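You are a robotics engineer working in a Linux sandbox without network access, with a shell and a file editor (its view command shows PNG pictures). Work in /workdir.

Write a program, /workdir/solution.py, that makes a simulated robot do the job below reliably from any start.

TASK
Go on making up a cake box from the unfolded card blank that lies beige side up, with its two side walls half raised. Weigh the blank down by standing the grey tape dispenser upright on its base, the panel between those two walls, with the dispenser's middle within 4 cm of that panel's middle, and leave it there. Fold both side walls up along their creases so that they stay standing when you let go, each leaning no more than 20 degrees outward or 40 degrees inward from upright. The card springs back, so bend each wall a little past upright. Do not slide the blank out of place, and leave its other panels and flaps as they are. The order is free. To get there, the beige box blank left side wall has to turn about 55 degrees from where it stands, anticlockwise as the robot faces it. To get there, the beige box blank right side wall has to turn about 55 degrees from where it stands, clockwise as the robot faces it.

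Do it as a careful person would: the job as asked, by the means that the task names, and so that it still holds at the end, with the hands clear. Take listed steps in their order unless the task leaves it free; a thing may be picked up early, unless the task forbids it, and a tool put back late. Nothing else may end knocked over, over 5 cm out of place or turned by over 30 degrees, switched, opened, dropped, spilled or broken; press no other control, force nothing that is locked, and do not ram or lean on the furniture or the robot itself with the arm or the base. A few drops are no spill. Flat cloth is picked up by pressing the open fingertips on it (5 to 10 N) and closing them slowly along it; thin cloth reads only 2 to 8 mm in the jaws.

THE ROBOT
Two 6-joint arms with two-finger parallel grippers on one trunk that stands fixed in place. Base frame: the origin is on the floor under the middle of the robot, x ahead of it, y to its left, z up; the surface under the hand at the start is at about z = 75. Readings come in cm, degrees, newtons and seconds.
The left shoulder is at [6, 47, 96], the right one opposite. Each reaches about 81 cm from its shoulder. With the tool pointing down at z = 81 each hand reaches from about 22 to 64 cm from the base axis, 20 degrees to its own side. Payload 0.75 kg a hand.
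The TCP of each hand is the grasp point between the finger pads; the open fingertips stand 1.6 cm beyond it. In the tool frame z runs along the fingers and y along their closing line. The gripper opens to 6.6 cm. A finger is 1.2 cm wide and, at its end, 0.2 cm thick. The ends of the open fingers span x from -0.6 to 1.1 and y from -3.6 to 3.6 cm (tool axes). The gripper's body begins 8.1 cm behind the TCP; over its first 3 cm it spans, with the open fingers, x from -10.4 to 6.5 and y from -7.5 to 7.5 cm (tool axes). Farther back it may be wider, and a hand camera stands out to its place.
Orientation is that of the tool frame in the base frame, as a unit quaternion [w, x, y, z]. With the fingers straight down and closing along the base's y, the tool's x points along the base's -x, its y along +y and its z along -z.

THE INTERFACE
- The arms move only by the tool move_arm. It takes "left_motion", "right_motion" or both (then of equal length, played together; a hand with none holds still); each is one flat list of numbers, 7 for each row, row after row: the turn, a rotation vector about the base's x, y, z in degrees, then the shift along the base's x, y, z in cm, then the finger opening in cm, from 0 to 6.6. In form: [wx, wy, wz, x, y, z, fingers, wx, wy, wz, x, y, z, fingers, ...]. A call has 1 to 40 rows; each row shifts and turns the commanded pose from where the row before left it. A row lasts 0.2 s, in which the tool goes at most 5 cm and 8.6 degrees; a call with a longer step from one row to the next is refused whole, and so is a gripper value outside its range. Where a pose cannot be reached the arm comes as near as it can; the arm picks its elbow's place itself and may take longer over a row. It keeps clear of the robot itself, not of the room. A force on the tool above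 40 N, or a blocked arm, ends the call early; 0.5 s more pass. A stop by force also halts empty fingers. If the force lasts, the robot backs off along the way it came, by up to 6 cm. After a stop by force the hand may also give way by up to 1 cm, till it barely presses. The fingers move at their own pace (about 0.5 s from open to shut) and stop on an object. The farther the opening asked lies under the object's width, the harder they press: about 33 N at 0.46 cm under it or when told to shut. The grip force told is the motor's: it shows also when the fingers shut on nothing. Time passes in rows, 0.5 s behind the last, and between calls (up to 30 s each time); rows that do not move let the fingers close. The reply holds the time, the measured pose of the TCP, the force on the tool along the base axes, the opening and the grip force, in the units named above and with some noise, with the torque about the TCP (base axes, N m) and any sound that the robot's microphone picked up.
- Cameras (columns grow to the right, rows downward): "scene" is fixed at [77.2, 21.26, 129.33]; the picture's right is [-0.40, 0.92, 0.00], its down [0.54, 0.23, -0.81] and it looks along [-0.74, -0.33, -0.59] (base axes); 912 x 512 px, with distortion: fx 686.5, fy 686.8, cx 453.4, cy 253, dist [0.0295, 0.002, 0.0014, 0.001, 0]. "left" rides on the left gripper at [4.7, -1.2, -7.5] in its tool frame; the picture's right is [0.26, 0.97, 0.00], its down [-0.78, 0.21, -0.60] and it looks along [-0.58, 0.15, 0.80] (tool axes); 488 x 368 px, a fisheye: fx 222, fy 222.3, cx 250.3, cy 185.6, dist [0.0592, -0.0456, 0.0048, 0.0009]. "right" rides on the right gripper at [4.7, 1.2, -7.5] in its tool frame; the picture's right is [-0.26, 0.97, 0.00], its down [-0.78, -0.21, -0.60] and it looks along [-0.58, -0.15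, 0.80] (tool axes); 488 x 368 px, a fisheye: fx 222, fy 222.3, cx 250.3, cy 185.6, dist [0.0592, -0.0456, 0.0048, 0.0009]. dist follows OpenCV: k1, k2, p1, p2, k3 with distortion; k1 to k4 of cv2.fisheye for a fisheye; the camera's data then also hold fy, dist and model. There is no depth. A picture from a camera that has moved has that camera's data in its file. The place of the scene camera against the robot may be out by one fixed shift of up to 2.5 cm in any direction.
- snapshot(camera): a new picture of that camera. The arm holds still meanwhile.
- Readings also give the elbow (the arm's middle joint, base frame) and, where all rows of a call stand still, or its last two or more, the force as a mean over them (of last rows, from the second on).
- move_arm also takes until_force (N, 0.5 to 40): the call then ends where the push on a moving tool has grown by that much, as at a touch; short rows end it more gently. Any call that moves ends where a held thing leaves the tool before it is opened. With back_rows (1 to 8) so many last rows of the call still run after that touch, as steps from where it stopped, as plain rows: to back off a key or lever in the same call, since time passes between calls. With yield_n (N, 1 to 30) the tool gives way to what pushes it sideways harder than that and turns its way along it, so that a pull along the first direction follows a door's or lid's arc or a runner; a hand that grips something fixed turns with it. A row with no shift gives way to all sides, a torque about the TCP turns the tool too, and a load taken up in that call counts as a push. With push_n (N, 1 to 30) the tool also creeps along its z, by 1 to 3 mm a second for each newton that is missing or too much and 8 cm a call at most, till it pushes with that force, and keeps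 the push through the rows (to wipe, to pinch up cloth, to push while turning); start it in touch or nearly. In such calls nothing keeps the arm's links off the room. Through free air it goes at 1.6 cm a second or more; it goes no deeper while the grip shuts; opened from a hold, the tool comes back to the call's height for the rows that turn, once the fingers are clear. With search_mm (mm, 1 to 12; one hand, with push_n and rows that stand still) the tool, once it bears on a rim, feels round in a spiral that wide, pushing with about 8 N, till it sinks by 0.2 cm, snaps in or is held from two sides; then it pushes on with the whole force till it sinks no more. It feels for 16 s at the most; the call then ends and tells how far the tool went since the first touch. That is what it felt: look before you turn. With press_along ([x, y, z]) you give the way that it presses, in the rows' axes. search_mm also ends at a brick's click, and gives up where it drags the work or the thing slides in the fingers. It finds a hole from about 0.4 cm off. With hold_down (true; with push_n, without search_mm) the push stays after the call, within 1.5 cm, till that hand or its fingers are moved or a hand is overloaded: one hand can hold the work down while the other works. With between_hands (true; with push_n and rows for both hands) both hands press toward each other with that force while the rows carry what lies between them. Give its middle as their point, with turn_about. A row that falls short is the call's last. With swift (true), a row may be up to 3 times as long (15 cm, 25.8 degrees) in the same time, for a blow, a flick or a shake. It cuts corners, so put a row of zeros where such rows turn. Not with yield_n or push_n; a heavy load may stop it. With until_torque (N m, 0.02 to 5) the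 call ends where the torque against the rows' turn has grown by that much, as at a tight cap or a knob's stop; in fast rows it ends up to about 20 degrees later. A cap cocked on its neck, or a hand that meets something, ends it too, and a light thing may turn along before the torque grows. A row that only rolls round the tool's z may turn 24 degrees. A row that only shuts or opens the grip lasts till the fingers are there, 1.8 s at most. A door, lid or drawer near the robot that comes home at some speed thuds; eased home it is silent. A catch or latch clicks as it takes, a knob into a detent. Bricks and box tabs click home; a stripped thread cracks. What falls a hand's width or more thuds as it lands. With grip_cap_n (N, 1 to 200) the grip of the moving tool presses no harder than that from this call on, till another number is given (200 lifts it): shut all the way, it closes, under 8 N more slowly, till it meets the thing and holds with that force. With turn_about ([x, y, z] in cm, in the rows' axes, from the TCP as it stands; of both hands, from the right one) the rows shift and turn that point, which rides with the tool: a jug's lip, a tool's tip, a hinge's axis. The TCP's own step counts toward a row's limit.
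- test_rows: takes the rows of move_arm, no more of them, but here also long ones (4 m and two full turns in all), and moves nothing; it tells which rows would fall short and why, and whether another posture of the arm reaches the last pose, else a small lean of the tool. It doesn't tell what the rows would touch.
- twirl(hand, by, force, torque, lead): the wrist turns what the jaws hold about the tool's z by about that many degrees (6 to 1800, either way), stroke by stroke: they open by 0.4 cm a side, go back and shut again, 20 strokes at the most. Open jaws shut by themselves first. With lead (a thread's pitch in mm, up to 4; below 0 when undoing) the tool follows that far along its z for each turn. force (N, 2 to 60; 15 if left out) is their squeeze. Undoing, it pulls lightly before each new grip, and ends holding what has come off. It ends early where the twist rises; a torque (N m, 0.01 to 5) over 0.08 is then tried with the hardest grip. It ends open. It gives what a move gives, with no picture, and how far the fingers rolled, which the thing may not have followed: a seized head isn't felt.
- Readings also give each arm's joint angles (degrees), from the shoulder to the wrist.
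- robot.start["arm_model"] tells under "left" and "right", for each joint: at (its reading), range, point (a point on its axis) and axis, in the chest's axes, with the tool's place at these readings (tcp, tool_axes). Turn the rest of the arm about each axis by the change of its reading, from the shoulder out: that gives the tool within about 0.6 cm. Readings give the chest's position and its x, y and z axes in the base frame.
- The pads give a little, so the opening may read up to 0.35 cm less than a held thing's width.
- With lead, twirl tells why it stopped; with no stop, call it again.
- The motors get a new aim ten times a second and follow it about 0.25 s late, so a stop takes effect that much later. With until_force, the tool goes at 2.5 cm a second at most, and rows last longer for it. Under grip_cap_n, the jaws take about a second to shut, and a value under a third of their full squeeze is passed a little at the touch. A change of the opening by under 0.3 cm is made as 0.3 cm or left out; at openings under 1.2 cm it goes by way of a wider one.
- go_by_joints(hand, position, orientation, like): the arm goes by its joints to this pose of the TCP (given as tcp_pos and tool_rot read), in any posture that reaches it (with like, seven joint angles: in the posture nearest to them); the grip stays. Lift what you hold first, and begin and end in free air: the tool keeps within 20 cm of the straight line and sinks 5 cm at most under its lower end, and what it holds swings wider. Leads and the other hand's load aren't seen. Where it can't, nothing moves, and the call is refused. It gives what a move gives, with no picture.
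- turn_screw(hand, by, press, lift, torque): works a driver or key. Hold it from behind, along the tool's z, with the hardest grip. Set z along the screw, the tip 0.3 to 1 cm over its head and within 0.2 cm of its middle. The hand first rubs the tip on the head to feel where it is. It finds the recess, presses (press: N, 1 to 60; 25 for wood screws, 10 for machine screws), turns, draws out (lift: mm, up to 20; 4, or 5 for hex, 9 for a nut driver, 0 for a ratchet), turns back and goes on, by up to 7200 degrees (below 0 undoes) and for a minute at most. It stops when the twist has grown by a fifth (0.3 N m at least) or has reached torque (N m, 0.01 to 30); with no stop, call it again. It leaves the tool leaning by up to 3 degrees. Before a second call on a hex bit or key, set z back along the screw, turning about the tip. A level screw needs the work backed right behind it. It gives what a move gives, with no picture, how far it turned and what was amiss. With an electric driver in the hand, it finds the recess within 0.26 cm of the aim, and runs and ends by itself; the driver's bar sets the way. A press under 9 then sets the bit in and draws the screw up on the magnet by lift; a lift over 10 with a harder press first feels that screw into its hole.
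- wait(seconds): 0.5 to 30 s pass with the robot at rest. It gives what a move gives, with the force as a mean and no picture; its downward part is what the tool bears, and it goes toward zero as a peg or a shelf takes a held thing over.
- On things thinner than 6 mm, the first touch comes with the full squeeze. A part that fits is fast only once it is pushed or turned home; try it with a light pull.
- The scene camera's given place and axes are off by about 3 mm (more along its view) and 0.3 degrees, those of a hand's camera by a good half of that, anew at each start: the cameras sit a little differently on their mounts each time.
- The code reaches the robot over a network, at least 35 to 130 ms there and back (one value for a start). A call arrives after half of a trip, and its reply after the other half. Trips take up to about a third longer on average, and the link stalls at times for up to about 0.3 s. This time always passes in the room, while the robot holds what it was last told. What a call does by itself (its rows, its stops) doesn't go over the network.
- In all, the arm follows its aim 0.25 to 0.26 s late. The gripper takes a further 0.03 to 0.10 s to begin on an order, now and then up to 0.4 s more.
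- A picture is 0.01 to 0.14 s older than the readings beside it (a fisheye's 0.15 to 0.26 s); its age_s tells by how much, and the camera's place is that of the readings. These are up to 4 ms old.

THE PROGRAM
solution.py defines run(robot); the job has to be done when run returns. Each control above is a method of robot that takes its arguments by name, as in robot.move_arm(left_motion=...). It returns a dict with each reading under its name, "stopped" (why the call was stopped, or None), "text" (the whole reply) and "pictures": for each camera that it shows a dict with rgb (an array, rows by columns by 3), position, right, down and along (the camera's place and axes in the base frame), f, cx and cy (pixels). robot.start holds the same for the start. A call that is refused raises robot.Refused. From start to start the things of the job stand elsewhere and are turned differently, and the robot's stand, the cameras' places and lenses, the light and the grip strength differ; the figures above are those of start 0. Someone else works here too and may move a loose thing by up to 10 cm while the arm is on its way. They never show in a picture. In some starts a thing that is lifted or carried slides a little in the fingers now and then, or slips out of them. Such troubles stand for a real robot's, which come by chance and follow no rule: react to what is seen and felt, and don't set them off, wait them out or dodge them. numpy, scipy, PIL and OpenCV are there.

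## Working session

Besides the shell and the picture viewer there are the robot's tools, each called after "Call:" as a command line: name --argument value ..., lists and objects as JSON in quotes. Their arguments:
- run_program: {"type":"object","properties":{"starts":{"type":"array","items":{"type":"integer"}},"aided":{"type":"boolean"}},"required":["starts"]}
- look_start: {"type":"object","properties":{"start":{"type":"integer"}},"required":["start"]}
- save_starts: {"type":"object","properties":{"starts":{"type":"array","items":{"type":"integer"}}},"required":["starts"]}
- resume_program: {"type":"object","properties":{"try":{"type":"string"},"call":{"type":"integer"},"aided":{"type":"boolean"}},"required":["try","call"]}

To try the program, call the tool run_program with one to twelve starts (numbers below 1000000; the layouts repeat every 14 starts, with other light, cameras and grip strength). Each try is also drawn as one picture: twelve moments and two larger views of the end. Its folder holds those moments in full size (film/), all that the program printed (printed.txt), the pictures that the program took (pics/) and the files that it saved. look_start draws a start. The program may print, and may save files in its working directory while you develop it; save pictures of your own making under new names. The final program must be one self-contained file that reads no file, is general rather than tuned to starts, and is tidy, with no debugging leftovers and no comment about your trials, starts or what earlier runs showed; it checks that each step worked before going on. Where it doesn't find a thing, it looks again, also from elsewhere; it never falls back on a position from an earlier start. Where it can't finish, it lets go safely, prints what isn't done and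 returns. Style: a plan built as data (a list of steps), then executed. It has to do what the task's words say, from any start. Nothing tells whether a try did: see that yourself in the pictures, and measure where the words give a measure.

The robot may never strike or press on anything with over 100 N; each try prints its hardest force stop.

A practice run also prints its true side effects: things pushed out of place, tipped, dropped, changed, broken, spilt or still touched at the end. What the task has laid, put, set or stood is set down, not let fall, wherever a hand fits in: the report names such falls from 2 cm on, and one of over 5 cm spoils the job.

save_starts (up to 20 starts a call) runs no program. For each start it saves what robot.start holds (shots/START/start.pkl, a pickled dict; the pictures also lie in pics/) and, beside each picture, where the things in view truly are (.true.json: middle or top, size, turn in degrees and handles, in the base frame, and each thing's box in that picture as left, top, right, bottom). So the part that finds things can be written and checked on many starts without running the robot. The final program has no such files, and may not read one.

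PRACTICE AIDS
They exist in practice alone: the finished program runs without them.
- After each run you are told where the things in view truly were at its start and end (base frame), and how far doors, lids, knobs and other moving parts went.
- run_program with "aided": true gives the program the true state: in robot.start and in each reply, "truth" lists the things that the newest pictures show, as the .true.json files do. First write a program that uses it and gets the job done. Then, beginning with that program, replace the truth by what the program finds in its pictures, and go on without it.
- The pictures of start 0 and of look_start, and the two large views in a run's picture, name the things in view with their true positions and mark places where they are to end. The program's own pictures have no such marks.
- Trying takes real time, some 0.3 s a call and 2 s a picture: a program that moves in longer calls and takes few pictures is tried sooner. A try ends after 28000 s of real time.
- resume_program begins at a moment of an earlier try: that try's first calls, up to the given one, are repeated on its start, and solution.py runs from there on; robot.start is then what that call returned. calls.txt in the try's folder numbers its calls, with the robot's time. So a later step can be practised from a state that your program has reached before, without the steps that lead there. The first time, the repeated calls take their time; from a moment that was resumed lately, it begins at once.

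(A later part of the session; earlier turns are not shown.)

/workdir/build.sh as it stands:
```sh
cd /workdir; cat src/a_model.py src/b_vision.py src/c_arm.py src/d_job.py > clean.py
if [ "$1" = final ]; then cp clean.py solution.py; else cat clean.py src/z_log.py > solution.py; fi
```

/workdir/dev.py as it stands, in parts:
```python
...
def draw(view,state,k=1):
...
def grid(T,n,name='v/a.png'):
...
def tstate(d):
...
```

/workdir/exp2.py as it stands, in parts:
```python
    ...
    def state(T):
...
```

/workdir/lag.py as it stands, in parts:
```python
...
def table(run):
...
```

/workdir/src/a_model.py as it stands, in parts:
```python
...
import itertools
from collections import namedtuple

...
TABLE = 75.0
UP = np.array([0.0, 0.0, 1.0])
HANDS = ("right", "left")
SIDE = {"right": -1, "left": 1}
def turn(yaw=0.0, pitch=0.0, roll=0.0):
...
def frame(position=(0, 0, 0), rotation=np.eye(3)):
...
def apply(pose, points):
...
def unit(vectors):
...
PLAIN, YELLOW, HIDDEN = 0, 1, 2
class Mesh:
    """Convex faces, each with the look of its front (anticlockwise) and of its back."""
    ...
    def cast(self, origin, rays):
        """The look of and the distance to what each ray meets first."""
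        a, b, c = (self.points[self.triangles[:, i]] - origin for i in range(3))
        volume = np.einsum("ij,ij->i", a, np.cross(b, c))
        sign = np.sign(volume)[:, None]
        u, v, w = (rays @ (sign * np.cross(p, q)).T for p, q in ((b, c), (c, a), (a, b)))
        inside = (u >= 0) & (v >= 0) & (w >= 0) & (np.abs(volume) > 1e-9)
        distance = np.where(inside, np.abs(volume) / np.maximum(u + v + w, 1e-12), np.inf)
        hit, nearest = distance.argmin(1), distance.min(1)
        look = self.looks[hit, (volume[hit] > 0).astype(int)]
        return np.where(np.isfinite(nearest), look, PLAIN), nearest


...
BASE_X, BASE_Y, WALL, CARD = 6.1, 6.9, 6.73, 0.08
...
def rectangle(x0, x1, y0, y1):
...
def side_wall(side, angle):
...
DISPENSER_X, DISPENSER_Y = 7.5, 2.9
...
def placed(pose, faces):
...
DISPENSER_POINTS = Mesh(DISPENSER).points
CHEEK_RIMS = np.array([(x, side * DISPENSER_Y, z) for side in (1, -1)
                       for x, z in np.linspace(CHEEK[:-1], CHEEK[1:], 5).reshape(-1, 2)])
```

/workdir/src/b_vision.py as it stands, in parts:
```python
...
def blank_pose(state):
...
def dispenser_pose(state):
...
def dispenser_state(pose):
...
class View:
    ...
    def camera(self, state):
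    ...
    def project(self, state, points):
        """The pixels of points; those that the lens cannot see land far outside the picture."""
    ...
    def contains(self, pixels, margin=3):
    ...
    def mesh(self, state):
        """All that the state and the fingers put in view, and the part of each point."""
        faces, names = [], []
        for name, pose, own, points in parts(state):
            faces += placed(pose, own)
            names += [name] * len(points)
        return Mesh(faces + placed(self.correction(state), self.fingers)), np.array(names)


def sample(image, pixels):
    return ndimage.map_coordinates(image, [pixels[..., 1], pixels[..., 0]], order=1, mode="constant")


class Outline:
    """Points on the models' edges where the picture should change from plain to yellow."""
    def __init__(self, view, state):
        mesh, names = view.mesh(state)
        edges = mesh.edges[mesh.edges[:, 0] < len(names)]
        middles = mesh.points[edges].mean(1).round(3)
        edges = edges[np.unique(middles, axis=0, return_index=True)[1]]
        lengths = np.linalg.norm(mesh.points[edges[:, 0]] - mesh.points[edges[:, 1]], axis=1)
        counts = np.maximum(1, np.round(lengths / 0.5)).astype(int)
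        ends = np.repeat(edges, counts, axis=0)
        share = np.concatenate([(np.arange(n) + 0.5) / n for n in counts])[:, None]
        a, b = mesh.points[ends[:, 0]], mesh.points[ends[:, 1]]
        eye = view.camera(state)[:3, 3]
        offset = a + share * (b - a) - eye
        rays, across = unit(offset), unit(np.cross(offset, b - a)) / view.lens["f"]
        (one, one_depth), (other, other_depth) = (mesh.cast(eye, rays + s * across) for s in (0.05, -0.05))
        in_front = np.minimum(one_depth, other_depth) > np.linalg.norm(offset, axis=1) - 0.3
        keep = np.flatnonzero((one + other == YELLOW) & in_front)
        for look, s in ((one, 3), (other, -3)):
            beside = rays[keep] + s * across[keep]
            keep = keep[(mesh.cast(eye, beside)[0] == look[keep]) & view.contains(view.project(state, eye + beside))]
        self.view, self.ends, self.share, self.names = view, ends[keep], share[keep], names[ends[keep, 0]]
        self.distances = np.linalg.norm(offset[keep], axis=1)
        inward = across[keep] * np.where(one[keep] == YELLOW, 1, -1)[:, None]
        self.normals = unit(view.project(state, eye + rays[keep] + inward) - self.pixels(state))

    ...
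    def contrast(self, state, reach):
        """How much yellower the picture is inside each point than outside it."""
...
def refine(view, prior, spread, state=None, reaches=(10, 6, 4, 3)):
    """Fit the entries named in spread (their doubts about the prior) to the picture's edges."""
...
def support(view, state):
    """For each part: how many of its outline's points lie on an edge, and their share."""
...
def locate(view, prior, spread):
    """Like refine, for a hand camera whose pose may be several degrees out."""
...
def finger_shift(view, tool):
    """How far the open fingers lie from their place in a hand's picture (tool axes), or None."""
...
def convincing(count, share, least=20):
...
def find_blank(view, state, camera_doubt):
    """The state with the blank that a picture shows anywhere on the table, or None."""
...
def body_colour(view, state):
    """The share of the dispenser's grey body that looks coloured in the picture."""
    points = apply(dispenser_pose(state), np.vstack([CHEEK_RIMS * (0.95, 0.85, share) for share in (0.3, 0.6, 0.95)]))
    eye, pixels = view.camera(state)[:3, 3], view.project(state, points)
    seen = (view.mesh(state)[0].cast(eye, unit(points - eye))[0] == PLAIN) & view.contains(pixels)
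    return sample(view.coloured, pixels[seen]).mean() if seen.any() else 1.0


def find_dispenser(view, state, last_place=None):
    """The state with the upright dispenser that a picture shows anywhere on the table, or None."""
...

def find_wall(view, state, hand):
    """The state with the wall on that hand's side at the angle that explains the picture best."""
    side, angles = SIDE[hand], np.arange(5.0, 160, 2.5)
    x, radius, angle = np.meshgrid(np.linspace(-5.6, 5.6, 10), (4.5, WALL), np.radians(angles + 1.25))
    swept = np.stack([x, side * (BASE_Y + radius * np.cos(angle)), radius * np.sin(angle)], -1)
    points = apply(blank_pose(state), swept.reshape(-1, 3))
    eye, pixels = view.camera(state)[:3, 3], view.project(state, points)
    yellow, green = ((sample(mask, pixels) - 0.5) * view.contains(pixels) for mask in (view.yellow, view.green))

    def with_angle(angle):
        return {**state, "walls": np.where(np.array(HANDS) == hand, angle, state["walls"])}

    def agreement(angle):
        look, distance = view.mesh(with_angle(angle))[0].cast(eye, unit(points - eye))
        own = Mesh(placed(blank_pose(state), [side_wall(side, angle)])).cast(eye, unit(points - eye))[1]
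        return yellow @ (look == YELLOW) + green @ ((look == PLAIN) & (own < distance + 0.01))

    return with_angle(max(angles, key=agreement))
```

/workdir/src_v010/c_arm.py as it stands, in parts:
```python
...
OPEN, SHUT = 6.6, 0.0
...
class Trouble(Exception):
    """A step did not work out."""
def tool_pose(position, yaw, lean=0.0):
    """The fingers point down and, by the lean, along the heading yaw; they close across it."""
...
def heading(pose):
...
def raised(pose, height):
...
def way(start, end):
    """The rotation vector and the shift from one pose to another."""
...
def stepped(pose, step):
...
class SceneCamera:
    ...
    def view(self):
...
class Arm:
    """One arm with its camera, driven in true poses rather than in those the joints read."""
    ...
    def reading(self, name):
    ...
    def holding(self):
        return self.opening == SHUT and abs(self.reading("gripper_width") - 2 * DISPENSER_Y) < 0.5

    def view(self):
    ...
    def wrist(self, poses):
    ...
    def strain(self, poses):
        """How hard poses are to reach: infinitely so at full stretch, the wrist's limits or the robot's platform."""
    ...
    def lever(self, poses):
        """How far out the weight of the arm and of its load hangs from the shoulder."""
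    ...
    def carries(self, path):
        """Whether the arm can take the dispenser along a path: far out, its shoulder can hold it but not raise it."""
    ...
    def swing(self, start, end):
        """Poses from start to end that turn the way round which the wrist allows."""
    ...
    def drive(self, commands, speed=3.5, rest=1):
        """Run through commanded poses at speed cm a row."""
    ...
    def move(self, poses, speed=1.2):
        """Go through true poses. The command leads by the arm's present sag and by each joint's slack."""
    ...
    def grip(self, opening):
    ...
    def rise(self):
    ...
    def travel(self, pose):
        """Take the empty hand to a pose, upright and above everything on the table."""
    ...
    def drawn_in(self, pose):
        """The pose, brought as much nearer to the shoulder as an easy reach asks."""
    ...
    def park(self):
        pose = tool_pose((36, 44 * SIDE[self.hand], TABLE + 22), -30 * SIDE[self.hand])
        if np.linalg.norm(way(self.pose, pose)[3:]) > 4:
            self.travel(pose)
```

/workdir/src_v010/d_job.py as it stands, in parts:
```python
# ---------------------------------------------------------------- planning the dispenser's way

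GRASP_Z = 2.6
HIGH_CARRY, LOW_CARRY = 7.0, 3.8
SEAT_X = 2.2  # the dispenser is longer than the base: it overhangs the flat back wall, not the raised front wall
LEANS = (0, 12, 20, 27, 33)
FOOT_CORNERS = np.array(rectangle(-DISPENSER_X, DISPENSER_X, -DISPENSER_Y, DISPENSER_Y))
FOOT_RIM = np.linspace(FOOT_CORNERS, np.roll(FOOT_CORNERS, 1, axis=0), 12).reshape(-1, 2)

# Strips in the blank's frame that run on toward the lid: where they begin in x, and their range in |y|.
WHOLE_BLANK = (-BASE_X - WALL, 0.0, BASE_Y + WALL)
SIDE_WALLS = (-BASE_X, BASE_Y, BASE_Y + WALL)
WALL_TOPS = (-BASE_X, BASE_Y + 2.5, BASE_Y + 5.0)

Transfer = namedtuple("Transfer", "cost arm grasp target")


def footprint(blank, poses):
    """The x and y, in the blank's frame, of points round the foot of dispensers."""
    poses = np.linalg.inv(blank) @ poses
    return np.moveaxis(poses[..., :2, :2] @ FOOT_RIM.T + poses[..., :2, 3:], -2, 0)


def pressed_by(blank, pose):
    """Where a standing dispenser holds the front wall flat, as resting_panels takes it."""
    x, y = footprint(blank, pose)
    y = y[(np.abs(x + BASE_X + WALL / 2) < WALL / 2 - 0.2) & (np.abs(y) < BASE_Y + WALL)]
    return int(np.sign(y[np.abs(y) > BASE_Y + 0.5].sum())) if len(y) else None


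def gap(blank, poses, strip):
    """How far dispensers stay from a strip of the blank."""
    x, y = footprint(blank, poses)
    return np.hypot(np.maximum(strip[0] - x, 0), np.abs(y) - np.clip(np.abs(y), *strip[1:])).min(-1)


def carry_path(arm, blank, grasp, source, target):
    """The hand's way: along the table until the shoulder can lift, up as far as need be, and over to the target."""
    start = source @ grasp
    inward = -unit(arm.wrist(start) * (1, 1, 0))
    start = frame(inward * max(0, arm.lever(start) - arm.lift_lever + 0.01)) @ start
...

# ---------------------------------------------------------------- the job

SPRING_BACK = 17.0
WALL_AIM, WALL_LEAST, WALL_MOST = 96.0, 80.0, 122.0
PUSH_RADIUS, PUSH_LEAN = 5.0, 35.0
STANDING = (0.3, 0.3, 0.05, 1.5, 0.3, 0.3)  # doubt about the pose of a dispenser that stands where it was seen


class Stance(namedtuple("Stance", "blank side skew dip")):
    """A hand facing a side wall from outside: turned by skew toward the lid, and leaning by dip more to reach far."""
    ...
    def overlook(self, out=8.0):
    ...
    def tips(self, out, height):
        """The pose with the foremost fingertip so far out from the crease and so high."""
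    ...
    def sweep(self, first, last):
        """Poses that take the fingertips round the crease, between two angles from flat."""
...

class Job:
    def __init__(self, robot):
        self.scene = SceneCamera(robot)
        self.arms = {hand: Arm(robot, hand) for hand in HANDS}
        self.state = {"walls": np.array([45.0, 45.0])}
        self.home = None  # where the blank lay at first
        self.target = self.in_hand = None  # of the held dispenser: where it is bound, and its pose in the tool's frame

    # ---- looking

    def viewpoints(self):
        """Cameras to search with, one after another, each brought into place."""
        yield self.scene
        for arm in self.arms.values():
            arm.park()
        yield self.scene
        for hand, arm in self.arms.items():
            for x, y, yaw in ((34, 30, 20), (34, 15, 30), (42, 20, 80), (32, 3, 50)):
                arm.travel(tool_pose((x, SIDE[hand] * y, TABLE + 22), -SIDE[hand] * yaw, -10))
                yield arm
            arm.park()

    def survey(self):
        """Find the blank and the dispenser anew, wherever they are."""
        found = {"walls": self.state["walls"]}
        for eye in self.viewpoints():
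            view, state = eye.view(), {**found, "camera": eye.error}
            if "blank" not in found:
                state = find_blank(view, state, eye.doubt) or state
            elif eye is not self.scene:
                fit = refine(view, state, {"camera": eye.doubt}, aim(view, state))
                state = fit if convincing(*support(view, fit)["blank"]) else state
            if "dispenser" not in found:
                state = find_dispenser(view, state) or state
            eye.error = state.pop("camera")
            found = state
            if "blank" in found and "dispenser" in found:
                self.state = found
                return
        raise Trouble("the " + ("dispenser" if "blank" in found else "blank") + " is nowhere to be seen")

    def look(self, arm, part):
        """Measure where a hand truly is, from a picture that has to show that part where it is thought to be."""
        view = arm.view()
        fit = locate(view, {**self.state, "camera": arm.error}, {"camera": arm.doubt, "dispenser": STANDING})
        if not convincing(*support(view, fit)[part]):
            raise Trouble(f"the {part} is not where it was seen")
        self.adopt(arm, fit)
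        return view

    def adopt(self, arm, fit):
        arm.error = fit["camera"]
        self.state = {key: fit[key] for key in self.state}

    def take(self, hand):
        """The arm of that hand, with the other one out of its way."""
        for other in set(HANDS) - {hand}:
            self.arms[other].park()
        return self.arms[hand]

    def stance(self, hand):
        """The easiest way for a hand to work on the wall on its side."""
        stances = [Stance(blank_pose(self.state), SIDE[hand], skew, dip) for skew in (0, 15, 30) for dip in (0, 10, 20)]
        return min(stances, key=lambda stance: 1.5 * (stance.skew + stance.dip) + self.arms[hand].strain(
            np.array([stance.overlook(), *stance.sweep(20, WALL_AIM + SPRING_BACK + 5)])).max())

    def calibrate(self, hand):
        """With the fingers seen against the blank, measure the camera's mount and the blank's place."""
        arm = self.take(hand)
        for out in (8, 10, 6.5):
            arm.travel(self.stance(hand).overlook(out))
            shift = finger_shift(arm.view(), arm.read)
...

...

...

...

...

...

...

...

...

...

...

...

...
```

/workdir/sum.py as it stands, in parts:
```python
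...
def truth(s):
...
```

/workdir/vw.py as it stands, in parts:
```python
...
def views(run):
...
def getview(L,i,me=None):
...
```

```bash
cd /workdir; python3 - <<'E'
p='src/a_model.py'; s=open(p).read()
s=s.replace('''        """The look of and the distance to what each ray meets first."""''','''        """For each ray, the look of the first face that it meets, its distance, and the index of one of its points."""''')
s=s.replace("return np.where(np.isfinite(nearest), look, PLAIN), nearest\n","met = np.isfinite(nearest)\n        return np.where(met, look, PLAIN), nearest, np.where(met, self.triangles[hit, 0], -1)\n")
open(p,'w').write(s)
p='src/b_vision.py'; s=open(p).read()
s=s.replace("(one, one_depth), (other, other_depth) =","(one, one_depth, _), (other, other_depth, _) =")
s=s.replace('''self.fingers)), np.array(names)
''','''self.fingers)), np.array(names)

    def expects(self, state, points, part):
        """The look that the picture should have toward each point, and whether it is that of this part."""
        (mesh, names), eye = self.mesh(state), self.camera(state)[:3, 3]
        look, _, index = mesh.cast(eye, unit(points - eye))
        return look, np.isin(index, np.flatnonzero(names == part))
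''')
s=s.replace('''    eye, pixels = view.camera(state)[:3, 3], view.project(state, points)
    seen = (view.mesh(state)[0].cast(eye, unit(points - eye))[0] == PLAIN) & view.contains(pixels)
''','''    pixels, (look, own) = view.project(state, points), view.expects(state, points, "dispenser")
    seen = own & (look == PLAIN) & view.contains(pixels)
''')
s=s.replace('''    eye, pixels = view.camera(state)[:3, 3], view.project(state, points)
    yellow, green''','''    pixels = view.project(state, points)
    yellow, green''')
s=s.replace('''        look, distance = view.mesh(with_angle(angle))[0].cast(eye, unit(points - eye))
        own = Mesh(placed(blank_pose(state), [side_wall(side, angle)])).cast(eye, unit(points - eye))[1]
        return yellow @ (look == YELLOW) + green @ ((look == PLAIN) & (own < distance + 0.01))
''','''        look, own = view.expects(with_angle(angle), points, hand + " wall")
        return yellow @ (look == YELLOW) + green @ (own & (look == PLAIN))
''')
open(p,'w').write(s)

p='src/d_job.py'; s=open(p).read()
b=s.index('# ---------------------------------------------------------------- the job')
s='''# ---------------------------------------------------------------- planning the dispenser's way

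GRASP_Z = 2.6
LEANS = (0, 12, 20, 27, 33)
LOW_CARD, HEADROOM = 1.8, 2.0  # the height of the nearly flat panels, and of the carried dispenser over card
LEAST_BEND = 100.0  # the dispenser must leave each wall room to be bent so far from flat
FOOT_CORNERS = np.array(rectangle(-DISPENSER_X, DISPENSER_X, -DISPENSER_Y, DISPENSER_Y))
FOOT_RIM = np.linspace(FOOT_CORNERS, np.roll(FOOT_CORNERS, 1, axis=0), 12).reshape(-1, 2)

# Strips in the blank's frame that run on toward the lid: where they begin in x, and their range in |y|.
WHOLE_BLANK = (-BASE_X - WALL, 0.0, BASE_Y + WALL)
SIDE_WALLS = (-BASE_X, BASE_Y, BASE_Y + WALL)

Transfer = namedtuple("Transfer", "cost arm grasp target")


def footprint(state, poses):
    """The x and y, in the blank's frame, of points round the foot of dispensers."""
    poses = np.linalg.inv(blank_pose(state)) @ poses
    return np.moveaxis(poses[..., :2, :2] @ FOOT_RIM.T + poses[..., :2, 3:], -2, 0)


def gap(state, poses, strip):
    """How far dispensers stay from a strip of the blank."""
    x, y = footprint(state, poses)
    return np.hypot(np.maximum(strip[0] - x, 0), np.abs(y) - np.clip(np.abs(y), *strip[1:])).min(-1)


def on_front_wall(state, poses):
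    x, y = footprint(state, poses)
    return ((np.abs(x + BASE_X + WALL / 2) < WALL / 2 - 0.2) & (np.abs(y) < BASE_Y + WALL)).any(-1)


def bend_room(state, poses, margin=0.0):
    """How far from flat each of the two walls can be bent before it comes within the margin of dispensers."""
    poses = np.linalg.inv(blank_pose(state)) @ poses
    x, y, z = np.moveaxis(poses[..., :3, :3] @ CHEEK_RIMS.T + poses[..., :3, 3:], -2, 0)
    angles = np.degrees([np.arctan2(z, SIDE[hand] * y + margin - BASE_Y) for hand in HANDS])
    return np.where(np.abs(x) < BASE_X + 0.5 + margin, angles, 180).min(-1)


def carry_height(state, poses):
    """How high the dispenser must be held to pass over the blank by way of these poses."""
    angles = np.radians(np.minimum(state["walls"], 90))
    wall_tops = (-BASE_X, BASE_Y + WALL * np.cos(angles).min() / 2, BASE_Y + WALL * np.cos(angles).max())
    crossing = gap(state, np.linspace(poses[:-1], poses[1:], 4), wall_tops).min() < 1.5
    return HEADROOM + max(LOW_CARD, crossing * WALL * np.sin(angles).max())


def carry_path(arm, state, grasp, source, target):
    """The hand's way: along the table until the shoulder can lift, up as far as need be, and over to the target."""
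    start = source @ grasp
    inward = -unit(arm.wrist(start) * (1, 1, 0))
    start = frame(inward * max(0, arm.lever(start) - arm.lift_lever + 0.01)) @ start
    path = np.array([start] + arm.swing(start, target @ grasp))
    return np.array([start, *raised(path, carry_height(state, path @ np.linalg.inv(grasp)))])


class Planner:
    """Finds the easiest route onto the base: one transfer, or two with a stop where one hold will not do."""

    def __init__(self, arms, state):
        self.state, self.source = state, dispenser_pose(state)
        self.holds = [(arm, tool_pose(GRASP_Z * UP, end, lean), lean)
                      for arm in arms for end in (0, 180) for lean in LEANS]

    def poses(self, x, y, yaw, tilt):
        """Dispensers at places in the blank's frame, tilted on a long edge."""
        poses = np.tile(np.eye(4), (len(x), 1, 1))
        poses[:, :3, :3] = Rotation.from_euler("ZX", np.column_stack([yaw, tilt]), degrees=True).as_matrix()
        poses[:, :3, 3] = np.column_stack([x, y, DISPENSER_Y * np.abs(poses[:, 2, 1])])
        return blank_pose(self.state) @ poses

    def seats(self):
        """Ways to set the dispenser on the base, and their drawbacks.

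        It is longer than the base, and best overhangs the flat back wall. An arm reaches
        farther if it sets the dispenser down a little askew, or near edge first.
        """
        x, y, skew, end, tilt = np.transpose(list(itertools.product(
            (2.2, 0.0, -2.2), np.arange(-1.5, 1.6, 0.5), range(-24, 25, 6), (0, 180), (0, -6, 6, -12, 12))))
        standing = self.poses(x, y, end + skew, 0 * tilt)
        room = bend_room(self.state, standing, margin=0.5).min(0)
        drawbacks = (5 * y ** 2 + 0.15 * skew ** 2 + 0.7 * tilt ** 2 + 40 * on_front_wall(self.state, standing)
                     + 0.4 * np.maximum(LEAST_BEND + 12 - room, 0) ** 2)
        return self.poses(x, y, end + skew, tilt)[room > LEAST_BEND], drawbacks[room > LEAST_BEND]

    def stops(self):
        """Places beside the blank to set the dispenser down on the way, and the drawback of nearing the table's edge."""
        side = np.sign(footprint(self.state, self.source)[1].mean())
        x, y, yaw = np.transpose(list(itertools.product(
            (-17, -15, -13, -10, -6, -3), (12, 14, 16, 17, 18, 19, 20, 22, 25, 29), range(0, 360, 15))))
        poses = self.poses(x, side * y, yaw, 0 * yaw)
        free = gap(self.state, poses, WHOLE_BLANK) > 1.5
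        return poses[free], 3 * np.maximum(-11 - x[free], 0) ** 2

    def placing(self, poses):
        """For each hold and each pose, the cost of setting the dispenser down there."""
        return np.array([arm.strain(poses @ grasp) for arm, grasp, _ in self.holds])

    def picking(self, poses):
        return self.placing(poses) + [
            200 + 0.1 * lean ** 2 + 15 * np.maximum(arm.lever(poses @ grasp) - arm.lift_lever + 2, 0)
            for arm, grasp, lean in self.holds]

    def slides(self, source, end):
        """Whether the dispenser can be drawn along the table that far without taking the blank with it."""
        room = np.clip(gap(self.state, source, WHOLE_BLANK) - 0.2, 0.1, 1.5)
        return (np.linalg.norm(way(source, end)[3:]) < 1.0
                or gap(self.state, np.linspace(source, end, 6), WHOLE_BLANK).min() > room)

    def transfer(self, source, targets, drawbacks):
        """The easiest pick and place to one of the targets, or None."""
        costs = self.picking(source[None]) + self.placing(targets) + drawbacks
        options = [(row[index], hold, index) for hold, row in enumerate(costs) for index in np.argsort(row)[:8]]
        for cost, hold, index in sorted(option for option in options if np.isfinite(option[0])):
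            arm, grasp, _ = self.holds[hold]
            path = carry_path(arm, self.state, grasp, source, targets[index])
            if arm.carries(path) and self.slides(source, path[0] @ np.linalg.inv(grasp)):
                return Transfer(cost, arm, grasp, targets[index])
        return None

    def route(self):
        (seats, seat_drawbacks), (stops, stop_drawbacks) = self.seats(), self.stops()
        best = [self.transfer(self.source, seats, seat_drawbacks)]
        least = best[0].cost if best[0] else np.inf
        bounds = ((self.picking(self.source[None]) + self.placing(stops)).min(0) + stop_drawbacks
                  + (self.picking(stops) + (self.placing(seats) + seat_drawbacks).min(1, keepdims=True)).min(0))
        for index in np.argsort(bounds):
            if bounds[index] >= least:
                break
            route = [self.transfer(self.source, stops[[index]], stop_drawbacks[index]),
                     self.transfer(stops[index], seats, seat_drawbacks)]
            if all(route) and route[0].cost + route[1].cost < least:
                best, least = route, route[0].cost + route[1].cost
        if not all(best):
            raise Trouble("no arm can take the dispenser to the base")
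        return best


'''+s[b:]
open(p,'w').write(s)
E
cat > t7.py <<'E'
import os; os.environ['OMP_NUM_THREADS']='1'; os.environ['OPENBLAS_NUM_THREADS']='1'
from dev import *
import time,types,sys
from multiprocessing import Pool
def desc(p,st):
    o=[]; B=blank_pose(st); src=dispenser_pose(st)
    for x in p:
        path=carry_path(x.arm,st,x.grasp,src,x.target)
        o.append(f"{x.arm.hand[0]} c{x.cost:.0f} L{np.degrees(np.arccos(-x.grasp[2,2])):.0f} e{abs(heading(x.grasp)):.0f} {dispenser_state(np.linalg.inv(B)@x.target)[[0,1,3,5]].round(1).tolist()} sp {np.linalg.norm(x.arm.wrist(src@x.grasp)):.1f} {np.linalg.norm(x.arm.wrist(x.target@x.grasp)):.1f} lev {x.arm.lever(src@x.grasp):.1f} h{path[1,2,3]-path[0,2,3]:.0f}"); src=x.target
    return ' | '.join(o)
def plan(s,st):
    rb=types.SimpleNamespace(start=start(s)); A=[Arm(rb,h) for h in HANDS]; t=time.time()
    try: p=Planner(A,st).route()
    except Trouble: return f'{s} {st["blank"][:2]} {st["dispenser"][[0,1,3]]} none {time.time()-t:.1f}s'
    return f'{s} {st["blank"][:2]} '+desc(p,st)+f' {time.time()-t:.1f}s'
def f(s): return plan(s,tstate(truth(s)))
if __name__=='__main__': print('\n'.join(Pool().map(f,range(14))))
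E
python3 t7.py
```

```text
0 [33.4  9.1] r c408 L27 e180 [-2.2, -1.0, -168.0, -6.0] sp 44.0 53.8 lev 41.7 h7 0.1s
1 [38.1 18.1] r c201 L0 e0 [-10.0, -19.0, -15.0, 0.0] sp 41.8 51.2 lev 41.8 h4 | l c256 L12 e0 [2.2, 0.0, 0.0, 0.0] sp 50.2 41.8 lev 51.3 h7 0.1s
2 [38.9  9.3] r c521 L20 e180 [-2.2, -1.5, -174.0, -12.0] sp 36.3 55.3 lev 39.0 h7 0.1s
3 [38.1 12.2] r c625 L33 e180 [-2.2, -1.0, -168.0, -12.0] sp 45.1 55.8 lev 44.6 h7 0.2s
4 [46.8  5.1] r c488 L33 e180 [-2.2, -1.0, -168.0, -6.0] sp 47.8 54.8 lev 46.8 h7 0.1s
5 [45.4  3.2] r c399 L27 e0 [-2.2, -1.5, 6.0, 6.0] sp 45.7 53.7 lev 42.4 h7 0.1s
6 [43.9 16.6] r c249 L0 e0 [-15.0, -18.0, -45.0, 0.0] sp 45.6 51.0 lev 45.5 h4 | l c257 L12 e0 [2.2, 0.0, 0.0, 0.0] sp 49.7 47.1 lev 51.3 h7 0.2s
7 [40.4  3.7] r c343 L20 e0 [-2.2, -1.0, 6.0, 6.0] sp 41.1 53.3 lev 39.0 h7 0.1s
8 [47.3  4.1] r c512 L20 e0 [-2.2, -1.5, 6.0, 12.0] sp 37.7 55.2 lev 40.5 h7 0.1s
9 [41.7 16.5] r c286 L0 e0 [-15.0, -18.0, 135.0, 0.0] sp 51.0 50.0 lev 51.0 h4 | l c245 L12 e180 [2.2, 0.0, 180.0, 0.0] sp 48.9 45.5 lev 50.6 h7 0.2s
10 [40.5  1.4] r c307 L12 e0 [-2.2, -1.5, 0.0, 6.0] sp 41.2 52.7 lev 39.9 h7 0.1s
11 [40.6 12.9] r c770 L33 e180 [-2.2, -1.5, -168.0, -12.0] sp 44.9 56.9 lev 44.0 h7 3.1s
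12 [41.5  6.5] r c441 L27 e0 [-2.2, -1.5, 6.0, 6.0] sp 31.4 54.7 lev 34.6 h7 0.1s
13 [42.7  9.1] r c563 L33 e180 [-2.2, -1.0, -168.0, -12.0] sp 45.5 54.8 lev 43.5 h7 0.1s
```

```bash
cd /workdir; python3 - <<'E'
p='src/d_job.py'; s=open(p).read()
a=s.index('    def seats(self):'); b=s.index('    def stops(self):')
s=s[:a]+'''    def seats(self):
        """Ways to set the dispenser on the base, and their drawbacks.

        An arm reaches farther if it sets the dispenser down a little askew, off the middle or near edge first.
        """
        x, y, skew, end, tilt = np.transpose(list(itertools.product(
            (1, 0, -1, -2), np.arange(-1.5, 1.6, 0.5), range(-24, 25, 6), (0, 180), (0, -6, 6, -12, 12))))
        room = bend_room(self.state, self.poses(x, y, end + skew, 0 * tilt), margin=0.5).min(0)
        drawbacks = (90 * np.maximum(np.hypot(x, y) - 1.15, 0) + 5 * y ** 2 + 0.15 * skew ** 2 + 0.7 * tilt ** 2
                     + 0.4 * np.maximum(LEAST_BEND + 12 - room, 0) ** 2)
        return self.poses(x, y, end + skew, tilt)[room > LEAST_BEND], drawbacks[room > LEAST_BEND]

'''+s[b:]
a=s.index('class Job:')
s=s[:a]+'''class Job:
    """The steps of the job. Each checks its own result, and leaves alone what it finds done."""

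    def __init__(self, robot):
        self.scene = SceneCamera(robot)
        self.arms = {hand: Arm(robot, hand) for hand in HANDS}
        self.state = {"walls": np.array([45.0, 45.0])}
        self.calibrated = set()
        self.home = None  # where the blank lay at first
        self.target = self.in_hand = None  # of the held dispenser: where it is bound, and its pose in the tool's frame

    # ---- looking

    def viewpoints(self, last_place):
        """Cameras to search with, one after another, each brought into place."""
        yield self.scene
        if last_place is not None:
            yield self.hover(*last_place[:2])
        self.park()
        yield self.scene
        for x, y in SEARCH_PLACES:
            yield self.hover(x, y)

    def hover(self, x, y):
        """Bring the nearer hand high over a place on the table."""
        arm = self.take("left" if y > 0 else "right")
        arm.travel(arm.drawn_in(tool_pose((x, y, TABLE + 22), -45 * SIDE[arm.hand])))
        return arm

    def survey(self):
        """Find the blank and the dispenser anew, wherever they are."""
        found = {"walls": self.state["walls"]}
        last_place = self.state["dispenser"][[0, 1, 3]] if "dispenser" in self.state else None
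        for eye in self.viewpoints(last_place):
            view, state = eye.view(), {**found, "camera": eye.error}
            if "blank" not in found:
                state = find_blank(view, state, eye.doubt) or state
            elif eye is not self.scene:
                fit = locate(view, state, {"camera": eye.doubt})
                state = fit if convincing(*support(view, fit)["blank"], least=60) else state
            if "dispenser" not in found:
                state = find_dispenser(view, state, last_place) or state
            eye.error = state.pop("camera")
            found = state
            if "blank" in found and "dispenser" in found:
                self.state = found
                return
        raise Trouble("the " + ("upright dispenser" if "blank" in found else "blank") + " is nowhere to be seen")

    def look(self, arm, part):
        """Measure where a hand truly is, from a picture that has to show that part where it is thought to be."""
        view = arm.view()
        fit = locate(view, {**self.state, "camera": arm.error}, {"camera": arm.doubt, "dispenser": STANDING})
        if not convincing(*support(view, fit)[part]):
            raise Trouble(f"the {part} is not where it was seen")
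        self.adopt(arm, fit)
        return view

    def adopt(self, arm, fit):
        arm.error = fit["camera"]
        self.state = {key: fit[key] for key in self.state}

    def park(self, hands=HANDS):
        for hand in hands:
            self.arms[hand].park()

    def take(self, hand):
        """The arm of that hand, with the other one out of its way."""
        self.park(set(HANDS) - {hand})
        return self.arms[hand]

    def stance(self, hand):
        """The easiest way for a hand to work on the wall on its side."""
        stances = [Stance(blank_pose(self.state), SIDE[hand], skew, dip) for skew in (0, 15, 30) for dip in (0, 10, 20)]
        return min(stances, key=lambda stance: 1.5 * (stance.skew + stance.dip) + self.arms[hand].strain(
            np.array([stance.overlook(), *stance.sweep(20, WALL_AIM + SPRING_BACK + 5)])).max())

    def calibrate(self, hand):
        """With the fingers seen against the blank, measure the camera's mount and the blank's place."""
        if hand in self.calibrated:
            return
        arm = self.take(hand)
        for out in (8, 10, 6.5):
            arm.travel(self.stance(hand).overlook(out))
            shift = finger_shift(arm.view(), arm.read)
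            if shift is not None:
                arm.mount_error = arm.mount_error + shift
                break
        view, prior = arm.view(), {**self.state, "camera": arm.error}
        del prior["dispenser"]
        doubt = 0.5 if self.calibrated else 1.5
        fit = locate(view, prior, {"blank": (doubt, doubt, 0.3), "camera": arm.doubt})
        if not convincing(*support(view, fit)["blank"]):
            raise Trouble("the blank is not where it was seen")
        correction = blank_pose(fit) @ np.linalg.inv(blank_pose(prior))
        self.scene.error[3:5] += fit["blank"][:2] - prior["blank"][:2]
        self.adopt(arm, {**fit, "dispenser": dispenser_state(correction @ dispenser_pose(self.state))})
        self.home = fit["blank"]
        self.calibrated.add(hand)

    # ---- the dispenser

    def seated(self):
        """Whether the dispenser stands in the middle of the base and leaves the walls room to bend."""
        return (np.linalg.norm(self.state["dispenser"][:2] - self.state["blank"][:2]) < 3.4
                and bend_room(self.state, dispenser_pose(self.state)).min() > WALL_LEAST + SPRING_BACK)

    def weigh_down(self):
        for _ in range(5):
            if self.seated():
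                return
            transfer = Planner(self.arms.values(), self.state).route()[0]
            arm, self.target = self.take(transfer.arm.hand), transfer.target
            self.pick_up(arm, transfer.grasp)
            self.lift(arm)
            self.carry(arm)
            self.set_down(arm)
            self.look(arm, "dispenser")
        if not self.seated():
            raise Trouble("the dispenser does not stand in the middle of the base")

    def pick_up(self, arm, grasp):
        def above(height):
            return raised(dispenser_pose(self.state) @ grasp, height)

        def lined_up(height):
            step = way(arm.pose, above(height))
            along, across, up = np.abs(step[3:] @ dispenser_pose(self.state)[:3, :3])
            return across < 0.15 and along < 0.5 and up < 0.7 and np.linalg.norm(step[:3]) < 2.5

        arm.travel(above(9.0))
        self.look(arm, "dispenser")
        for height in (6.5, 4.5, 4.5, 4.5, 4.5, 4.5):
            arm.move([above(height)])
            self.look(arm, "dispenser")
            if lined_up(4.5):
                break
        else:
            raise Trouble("the fingers do not line up with the dispenser")
        for height in (1.8, 0.0):
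            arm.move([above(height)], speed=0.8)
            if arm.pose[2, 3] - above(height)[2, 3] > 0.8:
                raise Trouble("a finger came down on the dispenser")
        self.in_hand = np.linalg.inv(arm.pose) @ dispenser_pose(self.state)
        arm.grip(SHUT)
        if abs(arm.reading("gripper_width") - 2 * DISPENSER_Y) > 0.5:
            arm.grip(OPEN)
            raise Trouble("the fingers did not close on the dispenser's body")

    def check_hold(self, arm):
        """Measure how the dispenser sits in the fingers, and the hand's place if the blank shows past it."""
        if not arm.holding:
            raise Trouble("the dispenser has left the fingers")
        view = arm.view()
        prior = {**self.state, "dispenser": dispenser_state(arm.pose @ self.in_hand), "camera": arm.error}
        self.adopt(arm, find_held(view, prior))
        self.in_hand = np.linalg.inv(arm.pose) @ dispenser_pose(self.state)

    def held_over(self, arm):
        """The pose that the held dispenser would stand in if it were lowered straight down."""
        x, y, _, yaw, _, _ = dispenser_state(arm.pose @ self.in_hand)
        return frame((x, y, TABLE), turn(yaw))

    def held_height(self, arm):
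        return apply(arm.pose @ self.in_hand, DISPENSER_POINTS)[:, 2].min() - TABLE

    def path(self, arm):
        return carry_path(arm, self.state, np.linalg.inv(self.in_hand), self.held_over(arm), self.target)

    def lift(self, arm):
        start = self.path(arm)[0]
        if np.linalg.norm(way(arm.pose, start)[3:5]) > 1.0:
            arm.move([start])
        for _ in range(3):
            arm.move([raised(start, 2.5)], speed=0.8)
            if arm.pose[2, 3] > start[2, 3] + 1.9:
                self.state["pressed"] = False
                return
        arm.lift_lever = min(arm.lift_lever, arm.lever(start)) - 2.0
        raise Trouble(f"the {arm.hand} arm cannot lift the dispenser so far out")

    def carry(self, arm):
        for pose in self.path(arm)[1:]:
            if not arm.holding:
                raise Trouble("the dispenser has left the fingers")
            arm.move([pose])

    def set_down(self, arm):
        for height in (3.0, 1.0):
            self.check_hold(arm)
            if self.held_height(arm) > height:
                arm.move([raised(self.target @ np.linalg.inv(self.in_hand), height)])
        self.release(arm)

    def release(self, arm):
        """Lower the dispenser until the table bears it, open the fingers and lift them away."""
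        self.touch_down(arm)
        standing = self.held_over(arm)
        self.state.update(dispenser=dispenser_state(standing), pressed=bool(on_front_wall(self.state, standing)))
        arm.grip(OPEN)
        arm.move([raised(arm.pose, 3.5)], speed=0.5)
        arm.rise()

    def touch_down(self, arm):
        """Go down in small steps until the hand no longer follows."""
        stalls = 0
        for _ in range(40):
            before = arm.pose[2, 3]
            arm.drive([raised(arm.command, -0.35)], rest=0)
            stalls = stalls + 1 if before - arm.pose[2, 3] < 0.15 else 0
            if stalls >= 2 and (self.held_height(arm) < 1.2 or arm.reading("contact_force")[2] > 18):
                return
        raise Trouble("the dispenser does not come down on the table")

    # ---- the walls

    def measure_wall(self, hand):
        arm = self.take(hand)
        arm.travel(self.stance(hand).overlook())
        view = self.look(arm, "blank")
        self.adopt(arm, find_wall(view, {**self.state, "camera": arm.error}, hand))
        return self.state["walls"][HANDS.index(hand)]

    def push_wall(self, hand, angle, bend):
        """Slip the fingertips under a wall, sweep it round its crease to bend, and let it spring back."""
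        arm, stance = self.arms[hand], self.stance(hand)
        entry = np.clip(angle - 14, 9, 60)
        arm.move([stance.tips(8.5, 7)], speed=2.5)
        self.look(arm, "blank")
        arm.move([stance.tips(8.2, PUSH_RADIUS * np.sin(np.radians(entry)))])
        arm.move(stance.sweep(entry, 80), speed=0.7)
        arm.move(stance.sweep(80, bend)[1:], speed=0.7)
        self.state["walls"][HANDS.index(hand)] = bend - SPRING_BACK
        arm.move(stance.sweep(bend, 70)[1:] + [stance.tips(7, 6)])

    def fold(self, hand):
        angle = self.measure_wall(hand)
        if not self.seated():
            raise Trouble("the blank is not weighed down")
        room = bend_room(self.state, dispenser_pose(self.state))[HANDS.index(hand)]
        for extra in (0, 6, 12):
            if angle >= WALL_LEAST:
                break
            self.push_wall(hand, angle, min(WALL_AIM + SPRING_BACK, room) + extra)
            angle = self.measure_wall(hand)
        if not WALL_LEAST <= angle <= WALL_MOST:
            raise Trouble(f"the wall stands at {angle:.0f} degrees from flat")

    # ---- ending and recovering

    def confirm(self):
        self.park()
        self.survey()
        if not self.seated():
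            raise Trouble("the dispenser does not stand in the middle of the base")
        if np.linalg.norm(self.state["blank"][:2] - self.home[:2]) > 3:
            raise Trouble("the blank no longer lies where it lay")

    def let_go(self):
        """Set a held dispenser down clear of the side walls, open the hands and lift them away."""
        for arm in self.arms.values():
            if arm.holding and gap(self.state, self.held_over(arm), SIDE_WALLS) < 0.3 and self.held_height(arm) > 2:
                self.carry(arm)
                self.set_down(arm)
            elif arm.holding:
                self.release(arm)
            elif arm.opening != OPEN:
                arm.grip(OPEN)
            arm.rise()


Step = namedtuple("Step", "name action arguments tries")

LET_GO = Step("have both hands empty and clear", Job.let_go, (), 5)
PLAN = [
    LET_GO,
    Step("find the blank and the dispenser", Job.survey, (), 2),
    Step("calibrate the left hand", Job.calibrate, ("left",), 3),
    Step("calibrate the right hand", Job.calibrate, ("right",), 3),
    Step("stand the dispenser on the base", Job.weigh_down, (), 8),
    Step("fold up the side wall on the robot's right", Job.fold, ("right",), 3),
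    Step("fold up the side wall on the robot's left", Job.fold, ("left",), 3),
    Step("check the result with the hands clear", Job.confirm, (), 2),
]


def run(robot):
    """Work through the plan. After a trouble, go through it again from the top, while that step has tries left."""
    job, failures = Job(robot), Counter()

    def works(step):
        try:
            step.action(job, *step.arguments)
            return True
        except (Trouble, robot.Refused) as trouble:
            print(f"{step.name}: {trouble}")
            failures[step] += 1
            return False

    while undone := list(itertools.dropwhile(works, PLAN)):
        if failures[undone[0]] >= undone[0].tries:
            works(LET_GO)
            print("Not done:", "; ".join(step.name for step in undone))
            return
    print("Done: the dispenser stands on the base and both side walls are up.")
'''
s=s.replace('''STANDING = (0.3, 0.3, 0.05, 1.5, 0.3, 0.3)  # doubt about the pose of a dispenser that stands where it was seen
''','''STANDING = (0.3, 0.3, 0.08, 1.5, 0.3, 0.3)  # doubt about the pose of a dispenser that stands where it was seen
SEARCH_PLACES = ((33, -32), (47, -28), (46, -14), (30, -14), (36, -1), (40, 12), (36, 28))
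''')
open(p,'w').write(s)

p='src/a_model.py'; s=open(p).read()
s=s.replace("from collections import namedtuple","from collections import Counter, namedtuple")
open(p,'w').write(s)

p='src/c_arm.py'; s=open(p).read()
s=s.replace('''abs(self.reading("gripper_width") - 2 * DISPENSER_Y) < 0.5''','''self.reading("gripper_width") > 1.0''')
s=s.replace("(36, 44 * SIDE","(28, 44 * SIDE")
open(p,'w').write(s)
E
python3 --version; python3 -c "
from util import *
m=start(0)['arm_model']['right']; print(m['range'],m['at'])"; grep -h " hold" runs/00[89]*/out.txt runs/010*/out.txt | cut -c1-200
```

```text
Python 3.13.15
[[-175.0, 175.0], [-104.0, 70.0], [0.0, 0.0], [2.0, 178.0], [-175.0, 175.0], [-105.0, 126.0], [-175.0, 175.0]] [52.58, 20.19, 0.0, 72.83, 0.04, 87.73, 52.48]
29  hold [-0.17  0.2  -3.53 -0.13 -0.02 -0.01] [ 31.99 -13.05  79.06 135.44  -1.96   0.63] tcp in disp [0.38 0.03 2.6 ] [-0.03  0.   -1.  ]
31  hold [ 0.25  0.33 -2.91 -0.12 -0.07  0.01] [ 32.14 -12.96  78.55 136.    -0.58  -1.72] tcp in disp [0.35 0.09 2.61] [-0.03  0.02 -1.  ]
66  hold [ 2.18 -0.18 -0.53  1.32  0.51 -0.44] [ 31.63 -12.85  79.29 135.19   0.49   0.89] tcp in disp [-0.31 -0.05  2.91] [-0.65  0.   -0.76]
68  hold [ 1.25 -0.92 -2.54  1.35 -0.13 -0.69] [ 32.07 -13.27  77.67 135.32   0.92   0.74] tcp in disp [-0.22  0.18  3.01] [-0.65  0.02 -0.76]
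101  hold [ 2.12  0.35  1.04  1.41  0.38 -0.3 ] [ 31.84 -13.1   78.97 135.19   1.95   1.06] tcp in disp [-0.06 -0.04  2.56] [-0.63 -0.01 -0.78]
103  hold [ 2.04  0.43  1.04  1.51  0.31 -0.28] [ 31.77 -12.69  78.86 135.83   1.39   0.1 ] tcp in disp [-0.19 -0.12  2.49] [-0.62 -0.01 -0.78]
32  hold [-0.1   1.4  -0.13 -0.29 -0.17  0.2 ] [ 47.37 -11.97  79.61 -77.58   5.51   0.52] tcp in disp [-0.09 -0.14  2.97] [-0.11  0.02 -0.99]
34  hold [-0.22  1.45 -0.4  -0.33 -0.29  0.3 ] [ 47.17 -12.22  78.09 -78.76   0.98  -0.22] tcp in disp [-0.08 -0.1   3.04] [-0.1   0.03 -0.99]
60  hold [-0.22  1.58  0.19  0.06  0.05  0.34] [ 48.07 -11.73  79.99 -80.92   1.46   2.01] tcp in disp [ 0.04 -0.08  2.72] [-0.19 -0.02 -0.98]
62  hold [-0.22  1.39 -0.08 -0.18 -0.17  0.4 ] [ 47.15 -12.07  77.73 -79.47   3.25  -1.68] tcp in disp [ 0.13 -0.15  3.14] [-0.14  0.02 -0.99]
90  hold [-0.27  1.87  0.39  0.05  0.12  0.3 ] [ 48.66 -11.69  79.62 -82.21   1.65   2.44] tcp in disp [-0.06 -0.23  2.73] [-0.18 -0.05 -0.98]
92  hold [-0.42  1.58  0.17 -0.04 -0.13  0.53] [ 47.67 -11.66  77.86 -78.21   3.53  -1.75] tcp in disp [-0.03 -0.13  3.2 ] [-0.12  0.   -0.99]
119  hold [-0.14  1.95  0.34  0.12  0.15  0.23] [ 48.44 -11.63  80.01 -82.23   3.03   1.78] tcp in disp [-0.05 -0.1   2.49] [-0.16 -0.02 -0.99]
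121  hold [-0.36  1.6   0.16  0.02  0.01  0.39] [ 48.19 -11.75  77.96 -80.67   2.33  -1.21] tcp in disp [ 0.01 -0.12  2.8 ] [-0.12  0.02 -0.99]
146  hold [-0.35  1.9   0.47  0.09  0.09  0.24] [ 48.49 -11.25  78.55 -82.71   4.83   0.02] tcp in disp [ 0.18 -0.16  2.82] [-0.12 -0.   -0.99]
25  hold [-0.81 -0.89  0.29  0.25 -0.11 -0.11] [ 24.78   2.27  78.58 -59.6   -2.57  -1.76] tcp in disp [0.35 0.13 2.35] [-0.04  0.03 -1.  ]
27  hold [-0.78 -0.96  0.3   0.26 -0.11 -0.11] [ 25.31   2.02  77.25 -60.42  -0.38  -0.25] tcp in disp [0.33 0.14 2.35] [-0.04  0.03 -1.  ]
28  hold [-2.43 -0.19  0.28 -0.    0.36 -0.28] [34.74  3.98 81.89 73.41  0.5  -0.74] tcp in disp [-0.19 -0.03  2.39] [ 0.33 -0.   -0.94]
30  hold [-3.24 -0.07  0.74  0.08  0.24 -0.46] [34.45  4.1  77.81 75.07  0.71 -0.67] tcp in disp [-0.18  0.    2.41] [ 0.34  0.01 -0.94]
59  hold [-0.68 -2.15 -0.05 -0.16 -0.65  0.25] [ 49.96   4.32  82.64 173.81   1.86  -0.56] tcp in disp [0.13 0.13 2.4 ] [-0.52  0.02 -0.86]
61  hold [-0.89 -2.09 -0.09 -0.17 -0.67  0.24] [ 49.45   4.38  78.19 173.07   0.82   0.6 ] tcp in disp [0.11 0.12 2.35] [-0.5   0.03 -0.86]
```

```bash
cd /workdir; python3 - <<'E'
p='src/b_vision.py'; s=open(p).read()
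a=s.index('def find_wall')
s=s[:a]+'''def find_held(view, state):
    """The state with the dispenser as it sits in the fingers, where it may have slid and swivelled."""
    pose = dispenser_pose(state)
    grip = frame(apply(np.linalg.inv(pose) @ view.correction(state), view.pivot))
    slides = [grip @ frame((x, 0, z), turn(0, pitch)) @ np.linalg.inv(grip)
              for x in (-0.8, -0.4, 0, 0.4, 0.8) for z in (0, -0.5, -1, -1.5) for pitch in range(-20, 21, 5)]
    trials = [{**state, "dispenser": dispenser_state(pose @ slide)} for slide in slides]
    outline = Outline(view, state)
    trials.sort(key=lambda trial: -outline.contrast(trial, 5).sum())
    spread = {"camera": (2, 2, 2, 0.4, 0.4, 0.4), "dispenser": (0.7, 0.7, 0.7, 3, 5, 3)}
    fits = [refine(view, prior, spread, reaches=(20, 14, 10, 6, 4)) for prior in [state] + trials[:4]]
    shares = [support(view, fit)["dispenser"][1] for fit in fits]
    return fits[np.argmax(shares) if max(shares) > shares[0] + 0.1 else 0]


'''+s[a:]
open(p,'w').write(s)
E
cat > t24.py <<'E'
from t21 import *
rng=np.random.default_rng(0)
for run in ('010_start3','010_start8','009_start6'):
    L,S=views(run)
    for i,k,(st,me,ih,_) in [x for x in S if x[1]=='check_hold'][:4:2]:
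        v=getview(L,i,me); st['pressed']=False; pose=stepped(v.read,me[v.hand][0]); D=pose@ih
        base=find_held(v,{**st,'dispenser':dispenser_state(D),'camera':me[v.hand][0]})
        rel=lambda f:np.linalg.inv(stepped(v.read,f['camera']))@dispenser_pose(f)
        print(run,i,np.array(support(v,base)['dispenser']))
        for x,z,p in ((0,.6,0),(0,1.2,0),(.7,0,0),(0,0,10),(0,.5,-15),(-.5,1,8)):
            g=frame((0,0,2.6)); t=time.time(); f=find_held(v,{**st,'dispenser':dispenser_state(D@g@frame((x,0,z),turn(0,p))@np.linalg.inv(g)),'camera':me[v.hand][0]})
            print('  ',x,z,p,dispenser_state(np.linalg.inv(rel(base))@rel(f)).round(1),np.array(support(v,f)['dispenser']),round(time.time()-t,1))
E
python3 t24.py
```

```text
010_start3 25 [41.    0.85]
   0 0.6 0 [-0. -0.  0. -0. -0. -0.] [42.    0.88] 0.9
   0 1.2 0 [-0.  0.  0. -0. -0.  0.] [41.    0.85] 0.9
   0.7 0 0 [ 0.  -0.   0.  -0.   0.1 -0.1] [41.    0.85] 0.9
   0 0 10 [-0.  -0.   0.   0.   0.1 -0.1] [41.    0.85] 0.8
   0 0.5 -15 [ 0.  0.  0.  0. -0.  0.] [40.    0.83] 0.8
   -0.5 1 8 [-0.   0.   0.   0.   0.1  0.1] [42.    0.86] 0.8
010_start8 28 [34.    0.83]
   0 0.6 0 [-0.1  0.1 -0.  -0.1  0.5  0.6] [38.    0.88] 0.8
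   0 1.2 0 [-0.1  0.1 -0.  -0.1  0.6  0.6] [37.    0.88] 0.9
   0.7 0 0 [ 0.   0.   0.   0.  -0.1 -0. ] [34.    0.83] 0.9
   0 0 10 [-0.  0.  0.  0.  0.  0.] [34.    0.83] 0.8
   0 0.5 -15 [-0.   0.  -0.  -0.   0.2  0.3] [35.    0.85] 0.9
   -0.5 1 8 [-0.  -0.  -0.  -0.1  0.1 -0.1] [34.    0.83] 1.0
010_start8 59 [28.    0.49]
   0 0.6 0 [-0.  -0.1  0.1  0.2  0.1 -0.5] [28.    0.55] 1.1
   0 1.2 0 [-0.  -0.1  0.1  0.4  0.8 -0.7] [29.    0.58] 1.0
   0.7 0 0 [  1.8  -0.   -0.8   0.  -23.1  -0.1] [20.    0.61] 1.0
   0 0 10 [-0.  -0.   0.1  0.3  1.  -0.2] [29.    0.59] 0.9
   0 0.5 -15 [  0.3   0.   -0.8   0.1 -13.5   0.4] [31.    0.63] 0.8
   -0.5 1 8 [-0.  -0.   0.1  0.4  1.  -0.3] [28.    0.57] 0.6
009_start6 32 [29.    0.45]
   0 0.6 0 [ 0.2  0.1  0.4 -1.2 -2.5  2.6] [27.    0.42] 0.6
   0 1.2 0 [ 0.4  0.1  0.8 -1.1 -6.7  2.2] [22.    0.39] 0.6
   0.7 0 0 [-0.   0.  -0.   0.1 -0.   0.2] [29.    0.45] 0.6
   0 0 10 [-0.3  0.3  0.4 -2.6  4.1  1.4] [23.    0.37] 0.6
   0 0.5 -15 [  1.2   0.    0.2  -0.4 -18.    4.3] [12.    0.36] 0.6
   -0.5 1 8 [-0.2  0.1  1.   0.7 -2.2  6.5] [26.    0.43] 0.6
009_start6 60 [25.    0.42]
   0 0.6 0 [ 0.1  0.   0.1 -0.4 -0.5  0.6] [21.    0.34] 0.6
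   0 1.2 0 [ 0.3 -0.   0.5 -0.2 -3.8 -0.2] [23.    0.38] 0.6
   0.7 0 0 [1.2 0.6 0.5 0.5 0.4 4.2] [16.    0.31] 0.6
   0 0 10 [-0.1  0.3 -0.1 -2.3  1.1 -0.1] [22.    0.37] 0.6
   0 0.5 -15 [ 0.3 -0.   0.9  1.  -8.  -1.6] [13.    0.42] 0.6
   -0.5 1 8 [-0.1  0.2  0.8  0.  -7.   3.5] [17.    0.47] 0.6
```

```bash
cd /workdir; cat > t25.py <<'E'
from t21 import *
T=[]
for run in sys.argv[1:]:
    L,S=views(run)
    for i,k,(st,me,ih,_) in [x for x in S if x[1]=='check_hold'][:4:2]:
        v=getview(L,i,me); st['pressed']=False; pose=stepped(v.read,me[v.hand][0]); D=pose@ih
        base=find_held(v,{**st,'dispenser':dispenser_state(D),'camera':me[v.hand][0]}); T.append(draw(v,base))
grid(T,3)
E
python3 t25.py 010_start3 010_start8 009_start6
```

```text
(no output)
```

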